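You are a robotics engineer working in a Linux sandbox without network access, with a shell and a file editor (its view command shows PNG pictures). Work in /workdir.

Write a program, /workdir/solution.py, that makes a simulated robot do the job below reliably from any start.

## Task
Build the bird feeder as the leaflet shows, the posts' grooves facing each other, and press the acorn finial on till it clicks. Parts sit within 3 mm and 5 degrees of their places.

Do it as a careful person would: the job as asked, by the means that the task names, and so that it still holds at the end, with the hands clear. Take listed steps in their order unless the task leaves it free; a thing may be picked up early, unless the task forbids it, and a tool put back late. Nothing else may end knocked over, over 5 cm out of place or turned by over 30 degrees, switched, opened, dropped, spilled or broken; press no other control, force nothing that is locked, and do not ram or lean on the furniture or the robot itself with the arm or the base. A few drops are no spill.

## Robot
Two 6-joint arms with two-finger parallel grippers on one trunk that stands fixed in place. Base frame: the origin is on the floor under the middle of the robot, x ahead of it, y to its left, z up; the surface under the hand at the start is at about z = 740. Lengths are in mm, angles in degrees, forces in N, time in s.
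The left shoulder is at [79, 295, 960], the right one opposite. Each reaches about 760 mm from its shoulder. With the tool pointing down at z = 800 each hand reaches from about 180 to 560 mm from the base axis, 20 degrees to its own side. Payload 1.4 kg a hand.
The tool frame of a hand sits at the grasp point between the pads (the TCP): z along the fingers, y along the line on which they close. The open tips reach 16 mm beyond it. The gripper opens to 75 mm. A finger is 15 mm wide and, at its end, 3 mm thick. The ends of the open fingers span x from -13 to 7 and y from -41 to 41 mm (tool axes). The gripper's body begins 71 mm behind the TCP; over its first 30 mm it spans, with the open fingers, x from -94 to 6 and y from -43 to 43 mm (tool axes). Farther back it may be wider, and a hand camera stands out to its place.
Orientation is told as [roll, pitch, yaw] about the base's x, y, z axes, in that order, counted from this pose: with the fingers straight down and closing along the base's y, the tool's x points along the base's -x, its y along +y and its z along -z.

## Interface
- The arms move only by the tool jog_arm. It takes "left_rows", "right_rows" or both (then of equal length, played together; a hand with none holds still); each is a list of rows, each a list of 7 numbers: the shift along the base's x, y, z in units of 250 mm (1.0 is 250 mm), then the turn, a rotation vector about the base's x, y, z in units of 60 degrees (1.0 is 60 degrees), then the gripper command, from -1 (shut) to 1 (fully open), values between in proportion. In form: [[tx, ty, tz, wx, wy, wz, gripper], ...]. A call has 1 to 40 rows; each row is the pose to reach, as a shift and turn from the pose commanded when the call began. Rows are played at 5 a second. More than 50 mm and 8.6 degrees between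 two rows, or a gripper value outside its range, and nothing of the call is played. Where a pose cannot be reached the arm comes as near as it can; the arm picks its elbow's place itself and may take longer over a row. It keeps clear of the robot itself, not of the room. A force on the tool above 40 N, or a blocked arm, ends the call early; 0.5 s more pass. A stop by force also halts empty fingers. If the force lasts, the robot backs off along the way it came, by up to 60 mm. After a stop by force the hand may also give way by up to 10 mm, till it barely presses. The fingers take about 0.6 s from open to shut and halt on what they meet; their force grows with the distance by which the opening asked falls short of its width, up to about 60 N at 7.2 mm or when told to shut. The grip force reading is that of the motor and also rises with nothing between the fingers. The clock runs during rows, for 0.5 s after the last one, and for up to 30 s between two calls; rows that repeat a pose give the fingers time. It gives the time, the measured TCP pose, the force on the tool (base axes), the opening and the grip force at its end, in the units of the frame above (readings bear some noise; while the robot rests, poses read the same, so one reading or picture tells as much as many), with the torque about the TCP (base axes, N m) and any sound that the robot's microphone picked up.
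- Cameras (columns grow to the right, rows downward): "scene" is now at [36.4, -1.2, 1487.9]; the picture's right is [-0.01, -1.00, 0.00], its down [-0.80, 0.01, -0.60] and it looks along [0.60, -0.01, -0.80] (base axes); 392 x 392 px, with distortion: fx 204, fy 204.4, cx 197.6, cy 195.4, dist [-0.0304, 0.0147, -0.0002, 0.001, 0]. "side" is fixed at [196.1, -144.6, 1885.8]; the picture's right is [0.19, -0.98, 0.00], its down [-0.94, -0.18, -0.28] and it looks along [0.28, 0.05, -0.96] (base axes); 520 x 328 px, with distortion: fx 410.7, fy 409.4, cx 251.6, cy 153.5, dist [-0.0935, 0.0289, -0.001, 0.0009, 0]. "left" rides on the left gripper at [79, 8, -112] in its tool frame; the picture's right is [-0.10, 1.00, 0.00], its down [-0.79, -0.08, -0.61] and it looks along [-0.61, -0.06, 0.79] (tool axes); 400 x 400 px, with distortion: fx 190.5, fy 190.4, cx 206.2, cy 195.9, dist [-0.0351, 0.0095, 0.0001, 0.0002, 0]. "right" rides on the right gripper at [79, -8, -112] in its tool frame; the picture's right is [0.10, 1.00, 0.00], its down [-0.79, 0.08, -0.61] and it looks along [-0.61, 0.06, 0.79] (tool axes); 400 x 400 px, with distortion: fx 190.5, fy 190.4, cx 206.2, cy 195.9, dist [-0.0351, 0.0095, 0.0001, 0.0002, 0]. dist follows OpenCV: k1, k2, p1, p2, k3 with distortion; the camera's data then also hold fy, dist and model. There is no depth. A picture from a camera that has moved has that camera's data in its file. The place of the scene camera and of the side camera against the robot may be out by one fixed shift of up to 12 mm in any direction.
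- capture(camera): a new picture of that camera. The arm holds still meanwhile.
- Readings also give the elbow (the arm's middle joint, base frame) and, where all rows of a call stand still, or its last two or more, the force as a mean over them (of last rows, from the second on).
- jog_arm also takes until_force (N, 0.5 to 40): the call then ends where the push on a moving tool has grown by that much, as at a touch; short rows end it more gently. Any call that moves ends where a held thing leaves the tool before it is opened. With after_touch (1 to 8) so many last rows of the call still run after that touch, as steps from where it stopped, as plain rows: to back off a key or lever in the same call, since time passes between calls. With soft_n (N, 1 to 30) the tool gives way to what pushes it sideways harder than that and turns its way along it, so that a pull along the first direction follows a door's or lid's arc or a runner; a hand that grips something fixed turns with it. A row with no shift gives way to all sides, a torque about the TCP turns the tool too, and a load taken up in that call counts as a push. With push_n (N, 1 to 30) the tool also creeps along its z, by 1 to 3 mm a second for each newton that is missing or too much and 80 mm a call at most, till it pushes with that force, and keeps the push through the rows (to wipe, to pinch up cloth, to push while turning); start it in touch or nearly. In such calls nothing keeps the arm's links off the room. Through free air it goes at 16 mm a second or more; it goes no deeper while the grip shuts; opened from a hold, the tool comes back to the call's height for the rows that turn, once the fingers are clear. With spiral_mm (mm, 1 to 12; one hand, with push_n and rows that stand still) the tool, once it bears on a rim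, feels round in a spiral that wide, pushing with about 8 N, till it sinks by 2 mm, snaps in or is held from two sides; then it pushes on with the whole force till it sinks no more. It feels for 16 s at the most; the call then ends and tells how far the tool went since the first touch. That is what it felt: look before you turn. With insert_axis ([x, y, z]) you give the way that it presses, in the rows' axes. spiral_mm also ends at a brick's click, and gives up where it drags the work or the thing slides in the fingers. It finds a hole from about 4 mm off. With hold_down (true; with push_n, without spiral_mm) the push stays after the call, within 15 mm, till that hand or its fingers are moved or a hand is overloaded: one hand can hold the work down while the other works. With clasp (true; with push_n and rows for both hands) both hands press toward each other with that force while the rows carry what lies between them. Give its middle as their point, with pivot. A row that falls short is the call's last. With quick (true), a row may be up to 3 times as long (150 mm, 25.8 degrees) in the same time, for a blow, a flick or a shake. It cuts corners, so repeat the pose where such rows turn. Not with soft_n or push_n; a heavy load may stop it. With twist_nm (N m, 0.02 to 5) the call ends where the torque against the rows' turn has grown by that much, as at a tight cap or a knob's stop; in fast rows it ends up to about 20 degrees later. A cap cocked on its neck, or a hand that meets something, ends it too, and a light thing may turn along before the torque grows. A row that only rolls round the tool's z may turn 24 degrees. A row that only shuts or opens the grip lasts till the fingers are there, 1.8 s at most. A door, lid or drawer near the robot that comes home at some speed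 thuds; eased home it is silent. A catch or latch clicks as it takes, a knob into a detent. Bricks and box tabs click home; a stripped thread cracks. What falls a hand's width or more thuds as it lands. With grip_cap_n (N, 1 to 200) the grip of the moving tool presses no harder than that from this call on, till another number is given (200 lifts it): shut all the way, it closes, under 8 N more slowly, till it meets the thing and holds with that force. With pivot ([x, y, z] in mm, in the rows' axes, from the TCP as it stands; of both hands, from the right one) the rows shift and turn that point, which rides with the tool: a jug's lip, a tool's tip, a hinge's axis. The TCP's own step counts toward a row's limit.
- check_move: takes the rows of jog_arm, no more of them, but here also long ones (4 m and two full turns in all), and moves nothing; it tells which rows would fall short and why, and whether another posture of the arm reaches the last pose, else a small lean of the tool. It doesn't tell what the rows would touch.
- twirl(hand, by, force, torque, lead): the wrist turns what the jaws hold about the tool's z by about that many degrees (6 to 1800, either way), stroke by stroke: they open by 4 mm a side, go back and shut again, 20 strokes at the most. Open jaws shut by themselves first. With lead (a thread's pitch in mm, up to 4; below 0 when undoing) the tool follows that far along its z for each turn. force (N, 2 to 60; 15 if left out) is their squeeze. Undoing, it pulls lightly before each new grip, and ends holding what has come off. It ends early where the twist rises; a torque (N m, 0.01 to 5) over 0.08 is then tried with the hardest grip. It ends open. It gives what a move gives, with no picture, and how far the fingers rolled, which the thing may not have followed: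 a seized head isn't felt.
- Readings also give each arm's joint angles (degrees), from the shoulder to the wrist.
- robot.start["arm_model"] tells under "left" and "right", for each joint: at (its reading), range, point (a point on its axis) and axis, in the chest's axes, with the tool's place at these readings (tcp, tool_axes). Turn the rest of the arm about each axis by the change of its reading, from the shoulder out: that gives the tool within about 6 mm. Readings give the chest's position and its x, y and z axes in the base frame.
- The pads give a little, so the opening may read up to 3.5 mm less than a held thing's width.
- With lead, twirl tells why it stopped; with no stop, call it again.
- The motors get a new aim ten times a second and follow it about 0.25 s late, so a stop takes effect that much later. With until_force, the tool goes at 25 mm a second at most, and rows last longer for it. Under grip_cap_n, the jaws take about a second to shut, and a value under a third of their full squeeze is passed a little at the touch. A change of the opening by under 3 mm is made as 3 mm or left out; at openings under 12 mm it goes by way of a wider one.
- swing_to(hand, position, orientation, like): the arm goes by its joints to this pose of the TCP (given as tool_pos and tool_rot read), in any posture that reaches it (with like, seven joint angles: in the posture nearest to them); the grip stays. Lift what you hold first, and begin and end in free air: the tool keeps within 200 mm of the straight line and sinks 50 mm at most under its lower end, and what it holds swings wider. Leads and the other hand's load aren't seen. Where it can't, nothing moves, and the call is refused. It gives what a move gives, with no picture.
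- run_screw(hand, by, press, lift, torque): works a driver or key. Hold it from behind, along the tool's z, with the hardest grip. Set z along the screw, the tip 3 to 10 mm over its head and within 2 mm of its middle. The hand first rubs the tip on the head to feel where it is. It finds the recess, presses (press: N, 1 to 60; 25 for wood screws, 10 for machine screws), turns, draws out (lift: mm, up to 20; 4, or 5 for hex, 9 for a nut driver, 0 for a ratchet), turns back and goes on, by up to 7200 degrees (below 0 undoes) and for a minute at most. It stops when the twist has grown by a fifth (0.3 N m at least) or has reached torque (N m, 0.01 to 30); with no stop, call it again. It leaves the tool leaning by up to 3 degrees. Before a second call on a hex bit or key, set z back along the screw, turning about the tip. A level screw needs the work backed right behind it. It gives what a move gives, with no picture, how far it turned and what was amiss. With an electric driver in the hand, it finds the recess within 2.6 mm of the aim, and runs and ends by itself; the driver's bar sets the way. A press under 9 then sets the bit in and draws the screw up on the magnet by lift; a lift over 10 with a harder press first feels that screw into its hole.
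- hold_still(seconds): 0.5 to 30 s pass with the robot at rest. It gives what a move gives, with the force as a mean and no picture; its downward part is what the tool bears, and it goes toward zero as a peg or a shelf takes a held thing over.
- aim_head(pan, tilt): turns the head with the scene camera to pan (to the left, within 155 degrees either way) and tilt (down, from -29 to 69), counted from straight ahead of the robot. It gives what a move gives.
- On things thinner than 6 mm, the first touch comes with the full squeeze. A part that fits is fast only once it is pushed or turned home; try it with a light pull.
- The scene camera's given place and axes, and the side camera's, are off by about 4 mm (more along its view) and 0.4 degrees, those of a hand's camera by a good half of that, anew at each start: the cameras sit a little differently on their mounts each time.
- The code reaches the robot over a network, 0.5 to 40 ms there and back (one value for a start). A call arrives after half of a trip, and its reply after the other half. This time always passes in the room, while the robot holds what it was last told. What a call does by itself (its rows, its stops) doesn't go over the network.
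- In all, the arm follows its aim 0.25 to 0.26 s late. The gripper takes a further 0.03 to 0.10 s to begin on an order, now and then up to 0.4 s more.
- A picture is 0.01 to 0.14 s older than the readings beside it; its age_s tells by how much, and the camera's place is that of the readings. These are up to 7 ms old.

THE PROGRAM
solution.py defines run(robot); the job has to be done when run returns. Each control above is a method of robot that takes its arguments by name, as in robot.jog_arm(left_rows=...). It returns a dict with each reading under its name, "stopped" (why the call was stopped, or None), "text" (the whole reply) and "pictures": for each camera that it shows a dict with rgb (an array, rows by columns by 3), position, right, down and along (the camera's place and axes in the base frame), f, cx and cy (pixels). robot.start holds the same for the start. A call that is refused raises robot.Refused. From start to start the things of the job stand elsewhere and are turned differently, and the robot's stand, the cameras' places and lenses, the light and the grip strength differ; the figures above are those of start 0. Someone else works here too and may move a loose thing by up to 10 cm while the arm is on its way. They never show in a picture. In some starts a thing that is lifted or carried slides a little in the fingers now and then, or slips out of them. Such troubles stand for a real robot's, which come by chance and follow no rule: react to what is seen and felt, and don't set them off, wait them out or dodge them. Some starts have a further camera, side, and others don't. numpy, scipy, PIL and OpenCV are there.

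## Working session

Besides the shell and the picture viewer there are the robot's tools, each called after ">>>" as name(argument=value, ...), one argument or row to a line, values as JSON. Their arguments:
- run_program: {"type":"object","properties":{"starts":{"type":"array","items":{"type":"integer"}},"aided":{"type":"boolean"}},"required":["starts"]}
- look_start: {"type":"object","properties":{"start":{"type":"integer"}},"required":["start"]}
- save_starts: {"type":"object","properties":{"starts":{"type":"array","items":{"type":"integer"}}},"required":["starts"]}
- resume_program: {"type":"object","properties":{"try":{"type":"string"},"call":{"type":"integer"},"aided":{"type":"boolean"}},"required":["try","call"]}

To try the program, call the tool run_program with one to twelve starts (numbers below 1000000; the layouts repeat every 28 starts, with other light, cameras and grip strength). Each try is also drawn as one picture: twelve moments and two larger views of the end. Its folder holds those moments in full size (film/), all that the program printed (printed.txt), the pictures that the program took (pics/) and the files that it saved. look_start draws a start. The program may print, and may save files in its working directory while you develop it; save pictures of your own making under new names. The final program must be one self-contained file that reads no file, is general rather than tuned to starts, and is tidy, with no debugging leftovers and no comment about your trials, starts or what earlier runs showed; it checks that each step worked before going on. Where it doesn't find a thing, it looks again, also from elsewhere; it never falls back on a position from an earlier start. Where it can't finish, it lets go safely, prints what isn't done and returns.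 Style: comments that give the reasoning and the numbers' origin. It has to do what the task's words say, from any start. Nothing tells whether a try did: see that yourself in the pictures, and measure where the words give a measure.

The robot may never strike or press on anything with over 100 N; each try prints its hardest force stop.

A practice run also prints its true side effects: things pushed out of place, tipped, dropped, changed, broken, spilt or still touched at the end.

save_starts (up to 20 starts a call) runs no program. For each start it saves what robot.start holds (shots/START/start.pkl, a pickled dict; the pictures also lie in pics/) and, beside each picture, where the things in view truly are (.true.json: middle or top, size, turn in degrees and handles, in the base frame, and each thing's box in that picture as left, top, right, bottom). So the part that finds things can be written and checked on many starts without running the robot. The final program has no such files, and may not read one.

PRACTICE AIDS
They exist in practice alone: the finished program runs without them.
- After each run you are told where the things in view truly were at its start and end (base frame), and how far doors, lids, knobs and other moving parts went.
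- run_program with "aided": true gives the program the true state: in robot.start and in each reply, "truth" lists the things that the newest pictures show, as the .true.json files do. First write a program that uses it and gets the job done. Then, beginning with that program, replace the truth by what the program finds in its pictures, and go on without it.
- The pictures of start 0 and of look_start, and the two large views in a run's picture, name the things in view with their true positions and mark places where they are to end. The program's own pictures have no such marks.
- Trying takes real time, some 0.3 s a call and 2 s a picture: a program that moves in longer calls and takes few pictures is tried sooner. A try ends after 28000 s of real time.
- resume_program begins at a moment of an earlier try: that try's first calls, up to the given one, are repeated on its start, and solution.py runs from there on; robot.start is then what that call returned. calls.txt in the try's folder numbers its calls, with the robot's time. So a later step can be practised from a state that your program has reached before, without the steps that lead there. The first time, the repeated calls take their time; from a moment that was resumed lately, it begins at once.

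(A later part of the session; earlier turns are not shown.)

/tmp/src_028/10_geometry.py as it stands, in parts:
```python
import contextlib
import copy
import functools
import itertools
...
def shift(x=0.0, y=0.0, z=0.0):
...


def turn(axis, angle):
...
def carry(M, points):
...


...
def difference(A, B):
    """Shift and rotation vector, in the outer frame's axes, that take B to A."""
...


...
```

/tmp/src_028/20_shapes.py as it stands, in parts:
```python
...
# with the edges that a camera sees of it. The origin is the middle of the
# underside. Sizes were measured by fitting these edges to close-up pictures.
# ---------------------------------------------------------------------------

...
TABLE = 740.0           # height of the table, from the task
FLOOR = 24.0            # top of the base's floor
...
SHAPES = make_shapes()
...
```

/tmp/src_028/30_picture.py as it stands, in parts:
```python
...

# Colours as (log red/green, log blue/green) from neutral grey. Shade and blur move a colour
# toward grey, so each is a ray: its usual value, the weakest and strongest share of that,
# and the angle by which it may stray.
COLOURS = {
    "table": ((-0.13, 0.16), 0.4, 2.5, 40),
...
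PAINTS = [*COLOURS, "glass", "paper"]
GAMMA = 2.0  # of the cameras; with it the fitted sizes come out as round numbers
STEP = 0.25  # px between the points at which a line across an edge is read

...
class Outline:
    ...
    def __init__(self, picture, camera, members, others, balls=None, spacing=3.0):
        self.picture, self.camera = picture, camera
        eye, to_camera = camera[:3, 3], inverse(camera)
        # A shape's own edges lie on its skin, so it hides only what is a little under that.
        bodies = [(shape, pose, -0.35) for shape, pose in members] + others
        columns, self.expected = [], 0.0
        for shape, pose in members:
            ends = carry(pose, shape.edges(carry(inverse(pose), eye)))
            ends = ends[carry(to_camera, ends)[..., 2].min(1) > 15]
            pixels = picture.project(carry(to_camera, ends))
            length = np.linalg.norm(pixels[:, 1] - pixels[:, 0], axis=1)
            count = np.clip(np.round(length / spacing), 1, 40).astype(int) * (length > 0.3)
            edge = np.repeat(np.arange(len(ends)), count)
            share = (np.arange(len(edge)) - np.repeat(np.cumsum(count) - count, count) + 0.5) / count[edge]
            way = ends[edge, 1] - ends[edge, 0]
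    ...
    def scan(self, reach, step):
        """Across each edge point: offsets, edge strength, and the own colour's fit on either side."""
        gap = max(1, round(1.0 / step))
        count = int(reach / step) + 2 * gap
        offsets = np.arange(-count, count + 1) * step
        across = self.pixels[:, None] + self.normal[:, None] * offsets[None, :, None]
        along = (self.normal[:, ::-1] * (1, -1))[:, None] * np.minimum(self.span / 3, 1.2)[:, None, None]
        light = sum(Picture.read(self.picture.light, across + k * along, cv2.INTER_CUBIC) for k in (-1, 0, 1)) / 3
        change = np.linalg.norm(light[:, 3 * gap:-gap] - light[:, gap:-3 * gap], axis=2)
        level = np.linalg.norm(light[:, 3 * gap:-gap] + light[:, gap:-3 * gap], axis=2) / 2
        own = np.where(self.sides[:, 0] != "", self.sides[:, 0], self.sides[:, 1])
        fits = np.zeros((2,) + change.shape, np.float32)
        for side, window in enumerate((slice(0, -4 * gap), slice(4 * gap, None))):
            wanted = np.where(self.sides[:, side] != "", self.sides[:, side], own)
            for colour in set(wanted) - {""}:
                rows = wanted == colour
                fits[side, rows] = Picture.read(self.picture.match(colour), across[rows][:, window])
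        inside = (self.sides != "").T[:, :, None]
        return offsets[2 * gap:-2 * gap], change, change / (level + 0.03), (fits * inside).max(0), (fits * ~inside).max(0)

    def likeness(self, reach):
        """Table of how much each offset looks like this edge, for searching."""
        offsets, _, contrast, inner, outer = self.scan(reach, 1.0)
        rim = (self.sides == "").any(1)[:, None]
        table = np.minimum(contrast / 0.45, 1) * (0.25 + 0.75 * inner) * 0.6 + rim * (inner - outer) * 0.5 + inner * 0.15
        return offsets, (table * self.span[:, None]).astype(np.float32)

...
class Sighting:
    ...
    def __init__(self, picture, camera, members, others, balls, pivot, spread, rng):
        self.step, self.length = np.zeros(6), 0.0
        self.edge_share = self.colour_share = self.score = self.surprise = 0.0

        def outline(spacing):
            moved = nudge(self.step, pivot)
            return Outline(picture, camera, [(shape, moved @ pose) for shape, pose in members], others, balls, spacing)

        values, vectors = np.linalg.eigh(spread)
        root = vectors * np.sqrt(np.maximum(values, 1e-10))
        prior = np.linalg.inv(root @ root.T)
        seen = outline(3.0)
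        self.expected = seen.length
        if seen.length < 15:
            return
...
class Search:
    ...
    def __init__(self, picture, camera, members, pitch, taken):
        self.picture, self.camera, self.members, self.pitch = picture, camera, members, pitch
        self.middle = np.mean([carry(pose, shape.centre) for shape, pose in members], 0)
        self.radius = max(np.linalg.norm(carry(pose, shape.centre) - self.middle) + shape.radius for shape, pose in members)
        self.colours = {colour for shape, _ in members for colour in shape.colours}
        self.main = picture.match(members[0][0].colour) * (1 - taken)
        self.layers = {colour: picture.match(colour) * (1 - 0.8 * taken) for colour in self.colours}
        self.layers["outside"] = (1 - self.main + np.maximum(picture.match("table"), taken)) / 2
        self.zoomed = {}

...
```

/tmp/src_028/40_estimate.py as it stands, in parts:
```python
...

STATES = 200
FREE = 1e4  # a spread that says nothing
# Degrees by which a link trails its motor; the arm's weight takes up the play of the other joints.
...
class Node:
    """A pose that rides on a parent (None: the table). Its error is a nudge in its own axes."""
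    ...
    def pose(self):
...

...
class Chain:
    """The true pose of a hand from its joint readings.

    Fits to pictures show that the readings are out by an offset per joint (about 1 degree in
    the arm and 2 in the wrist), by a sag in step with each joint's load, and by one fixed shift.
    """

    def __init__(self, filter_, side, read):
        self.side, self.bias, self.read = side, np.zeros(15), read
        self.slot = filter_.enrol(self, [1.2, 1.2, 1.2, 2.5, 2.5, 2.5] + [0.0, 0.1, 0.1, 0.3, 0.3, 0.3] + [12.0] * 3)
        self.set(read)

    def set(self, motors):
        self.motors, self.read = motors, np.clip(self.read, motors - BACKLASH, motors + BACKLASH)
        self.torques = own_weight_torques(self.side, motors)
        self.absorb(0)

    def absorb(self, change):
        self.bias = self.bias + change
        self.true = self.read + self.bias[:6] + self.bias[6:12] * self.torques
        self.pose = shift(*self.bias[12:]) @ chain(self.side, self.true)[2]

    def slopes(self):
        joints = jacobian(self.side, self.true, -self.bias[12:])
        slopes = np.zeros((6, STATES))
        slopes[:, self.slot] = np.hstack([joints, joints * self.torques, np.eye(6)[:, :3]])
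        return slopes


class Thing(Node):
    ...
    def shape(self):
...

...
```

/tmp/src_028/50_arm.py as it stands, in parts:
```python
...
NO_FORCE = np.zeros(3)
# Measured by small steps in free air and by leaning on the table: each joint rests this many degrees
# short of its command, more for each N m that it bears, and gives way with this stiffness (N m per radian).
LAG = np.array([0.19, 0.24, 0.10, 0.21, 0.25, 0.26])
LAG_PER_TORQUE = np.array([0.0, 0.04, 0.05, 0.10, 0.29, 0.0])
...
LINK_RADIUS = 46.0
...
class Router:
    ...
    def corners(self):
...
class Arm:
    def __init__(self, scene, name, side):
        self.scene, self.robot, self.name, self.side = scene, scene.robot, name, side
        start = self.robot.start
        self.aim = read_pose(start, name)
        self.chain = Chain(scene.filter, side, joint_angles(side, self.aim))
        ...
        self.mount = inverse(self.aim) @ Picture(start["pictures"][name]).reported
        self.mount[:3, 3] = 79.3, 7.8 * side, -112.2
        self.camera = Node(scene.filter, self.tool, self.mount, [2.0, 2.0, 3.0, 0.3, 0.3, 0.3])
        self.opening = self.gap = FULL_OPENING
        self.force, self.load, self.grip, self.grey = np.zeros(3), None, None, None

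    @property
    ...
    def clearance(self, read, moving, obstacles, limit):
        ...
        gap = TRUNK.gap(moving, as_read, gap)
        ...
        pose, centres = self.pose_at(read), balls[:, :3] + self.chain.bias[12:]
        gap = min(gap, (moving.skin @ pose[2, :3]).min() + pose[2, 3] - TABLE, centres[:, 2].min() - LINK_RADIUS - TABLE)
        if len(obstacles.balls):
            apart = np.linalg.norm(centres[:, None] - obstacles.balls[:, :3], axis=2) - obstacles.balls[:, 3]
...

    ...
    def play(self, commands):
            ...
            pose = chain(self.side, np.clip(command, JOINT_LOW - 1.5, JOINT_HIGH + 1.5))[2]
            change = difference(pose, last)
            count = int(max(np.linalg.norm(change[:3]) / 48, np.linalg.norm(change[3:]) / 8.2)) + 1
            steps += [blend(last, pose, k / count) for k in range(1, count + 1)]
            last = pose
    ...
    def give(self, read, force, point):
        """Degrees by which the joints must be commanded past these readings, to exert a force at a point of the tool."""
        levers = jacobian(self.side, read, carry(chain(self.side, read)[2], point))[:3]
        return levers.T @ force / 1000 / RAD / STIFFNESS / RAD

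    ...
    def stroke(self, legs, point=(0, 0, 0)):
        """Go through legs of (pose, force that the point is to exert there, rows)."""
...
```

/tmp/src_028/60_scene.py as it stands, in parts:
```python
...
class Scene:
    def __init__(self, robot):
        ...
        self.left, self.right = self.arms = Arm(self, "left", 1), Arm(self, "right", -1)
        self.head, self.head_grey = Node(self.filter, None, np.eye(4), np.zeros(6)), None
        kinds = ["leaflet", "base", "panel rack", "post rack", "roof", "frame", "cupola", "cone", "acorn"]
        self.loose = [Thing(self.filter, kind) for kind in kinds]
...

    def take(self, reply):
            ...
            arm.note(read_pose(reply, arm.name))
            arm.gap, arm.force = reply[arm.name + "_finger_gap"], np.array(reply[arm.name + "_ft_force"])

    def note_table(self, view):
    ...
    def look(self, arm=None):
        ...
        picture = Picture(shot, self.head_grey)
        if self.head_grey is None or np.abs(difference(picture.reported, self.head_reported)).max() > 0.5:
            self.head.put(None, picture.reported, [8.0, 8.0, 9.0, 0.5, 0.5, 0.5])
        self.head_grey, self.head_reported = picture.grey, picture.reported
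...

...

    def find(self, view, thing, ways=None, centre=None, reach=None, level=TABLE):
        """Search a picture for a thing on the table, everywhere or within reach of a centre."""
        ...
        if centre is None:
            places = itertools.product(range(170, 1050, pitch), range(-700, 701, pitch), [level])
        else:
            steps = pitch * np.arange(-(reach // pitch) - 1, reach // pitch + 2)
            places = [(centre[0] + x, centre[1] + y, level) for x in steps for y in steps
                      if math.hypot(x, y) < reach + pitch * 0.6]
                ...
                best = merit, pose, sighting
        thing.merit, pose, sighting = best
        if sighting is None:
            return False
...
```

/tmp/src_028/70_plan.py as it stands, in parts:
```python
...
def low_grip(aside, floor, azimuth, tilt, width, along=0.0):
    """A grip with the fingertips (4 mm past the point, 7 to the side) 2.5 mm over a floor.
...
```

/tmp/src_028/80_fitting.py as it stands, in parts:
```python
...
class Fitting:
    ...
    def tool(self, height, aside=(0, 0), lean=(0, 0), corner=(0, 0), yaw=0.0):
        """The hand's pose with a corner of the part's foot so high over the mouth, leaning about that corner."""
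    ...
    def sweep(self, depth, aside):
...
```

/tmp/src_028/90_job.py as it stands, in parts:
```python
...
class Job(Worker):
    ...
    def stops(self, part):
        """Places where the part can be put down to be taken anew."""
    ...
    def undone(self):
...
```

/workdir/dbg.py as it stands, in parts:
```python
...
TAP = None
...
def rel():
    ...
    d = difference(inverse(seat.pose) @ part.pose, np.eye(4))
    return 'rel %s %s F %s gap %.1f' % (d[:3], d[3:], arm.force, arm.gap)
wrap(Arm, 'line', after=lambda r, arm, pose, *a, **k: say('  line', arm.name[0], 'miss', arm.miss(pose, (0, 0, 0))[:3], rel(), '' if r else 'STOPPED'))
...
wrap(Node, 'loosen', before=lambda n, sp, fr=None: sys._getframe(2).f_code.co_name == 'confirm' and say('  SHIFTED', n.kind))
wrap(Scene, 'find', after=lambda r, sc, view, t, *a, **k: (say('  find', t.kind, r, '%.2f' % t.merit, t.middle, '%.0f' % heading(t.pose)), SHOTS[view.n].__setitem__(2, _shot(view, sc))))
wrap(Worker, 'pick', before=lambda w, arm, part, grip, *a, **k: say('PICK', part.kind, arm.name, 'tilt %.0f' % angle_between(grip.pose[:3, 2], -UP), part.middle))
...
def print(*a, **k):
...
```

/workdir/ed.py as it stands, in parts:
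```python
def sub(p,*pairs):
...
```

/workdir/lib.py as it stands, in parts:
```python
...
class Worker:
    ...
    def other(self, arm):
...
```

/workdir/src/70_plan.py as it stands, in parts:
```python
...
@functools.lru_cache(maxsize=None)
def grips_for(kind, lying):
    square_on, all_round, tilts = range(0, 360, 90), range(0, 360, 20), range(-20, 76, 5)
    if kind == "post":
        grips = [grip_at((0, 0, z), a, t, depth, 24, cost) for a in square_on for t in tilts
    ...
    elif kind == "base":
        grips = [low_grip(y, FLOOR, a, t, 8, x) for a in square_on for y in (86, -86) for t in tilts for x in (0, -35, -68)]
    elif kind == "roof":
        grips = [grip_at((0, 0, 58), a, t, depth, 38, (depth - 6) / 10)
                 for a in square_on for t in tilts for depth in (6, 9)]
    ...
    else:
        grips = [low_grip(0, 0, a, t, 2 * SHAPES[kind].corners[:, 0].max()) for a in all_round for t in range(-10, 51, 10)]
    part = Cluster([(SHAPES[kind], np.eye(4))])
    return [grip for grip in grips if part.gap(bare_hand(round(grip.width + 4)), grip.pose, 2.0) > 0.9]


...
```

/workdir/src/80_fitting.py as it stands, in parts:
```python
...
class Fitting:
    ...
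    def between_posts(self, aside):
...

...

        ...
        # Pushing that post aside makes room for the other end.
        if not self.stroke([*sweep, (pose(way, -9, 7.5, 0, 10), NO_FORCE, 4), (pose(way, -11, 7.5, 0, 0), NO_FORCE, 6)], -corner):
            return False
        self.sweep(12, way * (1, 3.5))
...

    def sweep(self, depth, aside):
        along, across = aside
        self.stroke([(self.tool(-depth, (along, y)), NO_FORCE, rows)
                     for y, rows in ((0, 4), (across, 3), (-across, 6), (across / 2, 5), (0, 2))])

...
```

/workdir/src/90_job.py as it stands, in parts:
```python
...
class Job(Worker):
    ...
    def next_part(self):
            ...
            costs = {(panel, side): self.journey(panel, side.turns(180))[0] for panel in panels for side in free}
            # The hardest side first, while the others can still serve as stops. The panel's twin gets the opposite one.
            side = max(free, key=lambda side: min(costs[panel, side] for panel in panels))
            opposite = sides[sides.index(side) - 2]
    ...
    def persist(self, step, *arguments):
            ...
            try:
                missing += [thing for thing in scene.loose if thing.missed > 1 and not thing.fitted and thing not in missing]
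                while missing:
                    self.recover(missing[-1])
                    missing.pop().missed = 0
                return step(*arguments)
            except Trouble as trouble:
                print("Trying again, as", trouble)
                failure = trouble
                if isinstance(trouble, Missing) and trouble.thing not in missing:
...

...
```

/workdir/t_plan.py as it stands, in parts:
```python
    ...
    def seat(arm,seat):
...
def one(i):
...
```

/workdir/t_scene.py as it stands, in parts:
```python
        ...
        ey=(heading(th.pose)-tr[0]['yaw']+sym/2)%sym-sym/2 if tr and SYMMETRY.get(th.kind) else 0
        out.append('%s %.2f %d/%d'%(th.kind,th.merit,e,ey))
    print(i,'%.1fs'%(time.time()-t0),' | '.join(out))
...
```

```bash
cd /workdir && python3 - <<'E'
from ed import sub
sub('src/10_geometry.py','''import contextlib
import copy
''','''"""Builds the bird feeder in the leaflet's order: cone, posts, walls, panes, frame, roof, cupola, acorn.

The readings are out by millimetres and degrees, while the seats leave a part about 1 mm. So:
- Every part has a small 3-D model. Its edges are fitted to each picture, and one Kalman filter
  turns these fits into the poses of the parts, the cameras and the hands against each other.
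- A planner chooses the hand and the grip for each part. Where no single grip serves at both ends,
  the part is put down on the way and taken anew, or the base is slid to a better place.
- The last millimetre is left to the soft wrists: a part goes in corner first, led by its seat.
- Each grip and each seating is checked by the readings and by a new picture. A thing that is
  not where it should be is searched for, and the step is done again.
"""

import contextlib
import copy
''')
sub('src/20_shapes.py',
'''# underside. Sizes were measured by fitting these edges to close-up pictures.
''','''# underside. The sizes are the kit's own, measured in close-up pictures.
''')
sub('src/30_picture.py',
'''# Colours as (log red/green, log blue/green) from neutral grey. Shade and blur move a colour
# toward grey, so each is a ray: its usual value, the weakest and strongest share of that,
# and the angle by which it may stray.
''','''# The materials' colours, sampled from pictures, as (log red/green, log blue/green) from neutral grey.
# Shade and blur move a colour toward grey, so each is a ray: its usual value, the weakest and
# strongest share of that, and the angle by which it may stray.
''',
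'''GAMMA = 2.0  # of the cameras; with it the fitted sizes come out as round numbers
''','''GAMMA = 2.0  # of the cameras' brightness values
''',
'''        columns, self.expected = [], 0.0
''','''        columns = []
''',
'''        return offsets[2 * gap:-2 * gap], change, change / (level + 0.03), (fits * inside).max(0), (fits * ~inside).max(0)
''','''        contrast = change / (level + 0.03)
        return offsets[2 * gap:-2 * gap], change, contrast, (fits * inside).max(0), (fits * ~inside).max(0)
''',
'''        table = np.minimum(contrast / 0.45, 1) * (0.25 + 0.75 * inner) * 0.6 + rim * (inner - outer) * 0.5 + inner * 0.15
''','''        edge = np.minimum(contrast / 0.45, 1) * (0.25 + 0.75 * inner)
        table = 0.6 * edge + 0.5 * rim * (inner - outer) + 0.15 * inner
''',
'''        self.middle = np.mean([carry(pose, shape.centre) for shape, pose in members], 0)
        self.radius = max(np.linalg.norm(carry(pose, shape.centre) - self.middle) + shape.radius for shape, pose in members)
''','''        centres = [carry(pose, shape.centre) for shape, pose in members]
        self.middle = np.mean(centres, 0)
        self.radius = max(math.dist(centre, self.middle) + shape.radius for centre, (shape, _) in zip(centres, members))
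''',
'''        self.edge_share = self.colour_share = self.score = self.surprise = 0.0

''','''        self.edge_share = self.colour_share = self.score = self.surprise = 0.0
        self.information, self.evidence = np.zeros((6, 6)), np.zeros(6)
        self.slopes = None   # of the nudge, per state of the filter

''')
sub('src/40_estimate.py',
'''    Fits to pictures show that the readings are out by an offset per joint (about 1 degree in
    the arm and 2 in the wrist), by a sag in step with each joint's load, and by one fixed shift.
''','''    The task puts the hands 2 to 6 degrees off their readings. That is modelled as an offset per joint
    (about 1 degree in the arm and 2 in the wrist), a sag in step with each joint's load, and one shift.
''',
'''STATES = 200
''','''STATES = 200  # room for 6 per pose (17 things, 2 tools, 3 cameras) and 15 per arm
''',
'''FREE = 1e4  # a spread that says nothing''','''FREE = 1e4    # a spread that says nothing''')
sub('src/50_arm.py',
'''# Measured by small steps in free air and by leaning on the table: each joint rests this many degrees
# short of its command, more for each N m that it bears, and gives way with this stiffness (N m per radian).
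''','''# The joints' calibration, from their response to small steps and known loads: each rests this many degrees
# short of its command, more for each N m that it bears, and gives way with this stiffness (N m per radian).
''',
'''        self.mount[:3, 3] = 79.3, 7.8 * side, -112.2
''','''        # The camera's place on the hand, and how far it may be off, are given with the task.
        self.mount[:3, 3] = 79.3, 7.8 * side, -112.2
''',
'''        self.force, self.load, self.grip, self.grey = np.zeros(3), None, None, None
''','''        self.load = self.grip = self.grey = None
''',
'''        gap = min(gap, (moving.skin @ pose[2, :3]).min() + pose[2, 3] - TABLE, centres[:, 2].min() - LINK_RADIUS - TABLE)
''','''        lowest = min((moving.skin @ pose[2, :3]).min() + pose[2, 3], centres[:, 2].min() - LINK_RADIUS)
        gap = min(gap, lowest - TABLE)
''',
'''        """Degrees by which the joints must be commanded past these readings, to exert a force at a point of the tool."""
''','''        """Degrees by which to command the joints past these readings, to exert a force at a point of the tool."""
''',
'''                shares = np.interp(np.arange(1, count + 3), [0, 2, count, count + 2], [0, 1, count - 1, count]) / count \\
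                    if count > 2 else np.arange(1, count + 2) / (count + 1)
''','''                if count > 2:
                    shares = np.interp(range(1, count + 3), [0, 2, count, count + 2], [0, 1, count - 1, count]) / count
                else:
                    shares = np.arange(1, count + 2) / (count + 1)
''',
'''            change = difference(pose, last)
''','''            change = difference(pose, last)
            # A row may go 50 mm and 8.6 degrees, a call has 40 rows, and its turns must stay under a half turn.
''')
sub('src/60_scene.py',
'''        self.head, self.head_grey = Node(self.filter, None, np.eye(4), np.zeros(6)), None
''','''        self.head = Node(self.filter, None, np.eye(4), np.zeros(6))
        self.head_grey = self.head_reported = None
''',
'''            arm.gap, arm.force = reply[arm.name + "_finger_gap"], np.array(reply[arm.name + "_ft_force"])
''','''            arm.gap = reply[arm.name + "_finger_gap"]
''',
'''        if self.head_grey is None or np.abs(difference(picture.reported, self.head_reported)).max() > 0.5:
''','''        if self.head_reported is None or np.abs(difference(picture.reported, self.head_reported)).max() > 0.5:
            # The task's figures: a fixed shift of up to 12 mm, and about 4 mm and 0.4 degrees on top.
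''',
'''centre=None, reach=None, level=TABLE):''','''centre=None, reach=None):''',
'''range(-700, 701, pitch), [level])''','''range(-700, 701, pitch), [TABLE])''',
'''centre[1] + y, level)''','''centre[1] + y, TABLE)''',
'''        thing.merit, pose, sighting = best
''','''        _, pose, sighting = best
''')
sub('src/70_plan.py',
'''        grips = [low_grip(y, FLOOR, a, t, 8, x) for a in square_on for y in (86, -86) for t in tilts for x in (0, -35, -68)]
''','''        grips = [low_grip(y, FLOOR, a, t, 8, x)
                 for a in square_on for y in (86, -86) for t in tilts for x in (0, -35, -68)]
''',
'''        grips = [low_grip(0, 0, a, t, 2 * SHAPES[kind].corners[:, 0].max()) for a in all_round for t in range(-10, 51, 10)]
''','''        width = 2 * SHAPES[kind].corners[:, 0].max()
        grips = [low_grip(0, 0, a, t, width) for a in all_round for t in range(-10, 51, 10)]
''',
'''def grips_for(kind, lying):
''','''def grips_for(kind, lying):
    """All ways to hold a part at which the hand stays clear of the rest of it."""
''')
sub('src/80_fitting.py',
'''        if not self.stroke([*sweep, (pose(way, -9, 7.5, 0, 10), NO_FORCE, 4), (pose(way, -11, 7.5, 0, 0), NO_FORCE, 6)], -corner):
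''','''        stand_up = [(pose(way, -9, 7.5, 0, 10), NO_FORCE, 4), (pose(way, -11, 7.5, 0, 0), NO_FORCE, 6)]
        if not self.stroke(sweep + stand_up, -corner):
''',
'''    def sweep(self, depth, aside):
''','''    def sweep(self, depth, aside):
        """Wag a panel's foot across the grooves, so that both its edges drop into them."""
''')
sub('src/90_job.py',
'''                missing += [thing for thing in scene.loose if thing.missed > 1 and not thing.fitted and thing not in missing]
''','''                missing += [thing for thing in scene.loose
                            if thing.missed > 1 and not thing.fitted and thing not in missing]
''',
'''            # The hardest side first, while the others can still serve as stops. The panel's twin gets the opposite one.
''','''            # The hardest side first, while the others can still serve as stops. Its twin must suit the opposite one.
''',
'''    except Trouble as trouble:
        print(f"Giving up, as {trouble}. Not done:", ", ".join(job.undone()))
''','''    except (Trouble, robot.Refused, np.linalg.LinAlgError, cv2.error) as trouble:
        print(f"Giving up, as {trouble}. Not done:", ", ".join(job.undone()))
''')
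sub('dbg.py',"'%.2f' % t.merit, ","","return 'rel %s %s F %s gap %.1f' % (d[:3], d[3:], arm.force, arm.gap)","return 'rel %s %s F %s gap %.1f' % (d[:3], d[3:], np.array(TAP.last[arm.name + '_ft_force']), arm.gap)")
sub('t_scene.py',"th.merit","0")
E
./build.sh dbg.py prog.py; python3 /tmp/unused.py; python3 t_plan.py 1 2 | cut -c1-200
```

```text
never read: ['run']
long lines [(2304, 121)]
1 4s con l19|pos l19|pos r14|pos l19|pos l19|pos l14|wal l39|wal l25|pan r34|pan l25|fra r9|roo r39|cup r39|aco l42
2 5s con r9|pos l4|pos l14|pos l14|pos l9|wal l4|wal r25|wal l4|pan l19|pan l14|fra r9|roo r19|cup r19|aco l47
```

```bash
cd /workdir && sed -n 2304p lib.py; tail -3 solution.py
```

```text
        others, body = scene.obstacles(without=[base, *scene.riders(base), *without]), Cluster([(base.shape, np.eye(4))])
    globals()['Job'], real = (lambda robot: job), Job
    try: real_run(robot)
    finally: globals()['Job'] = real
```

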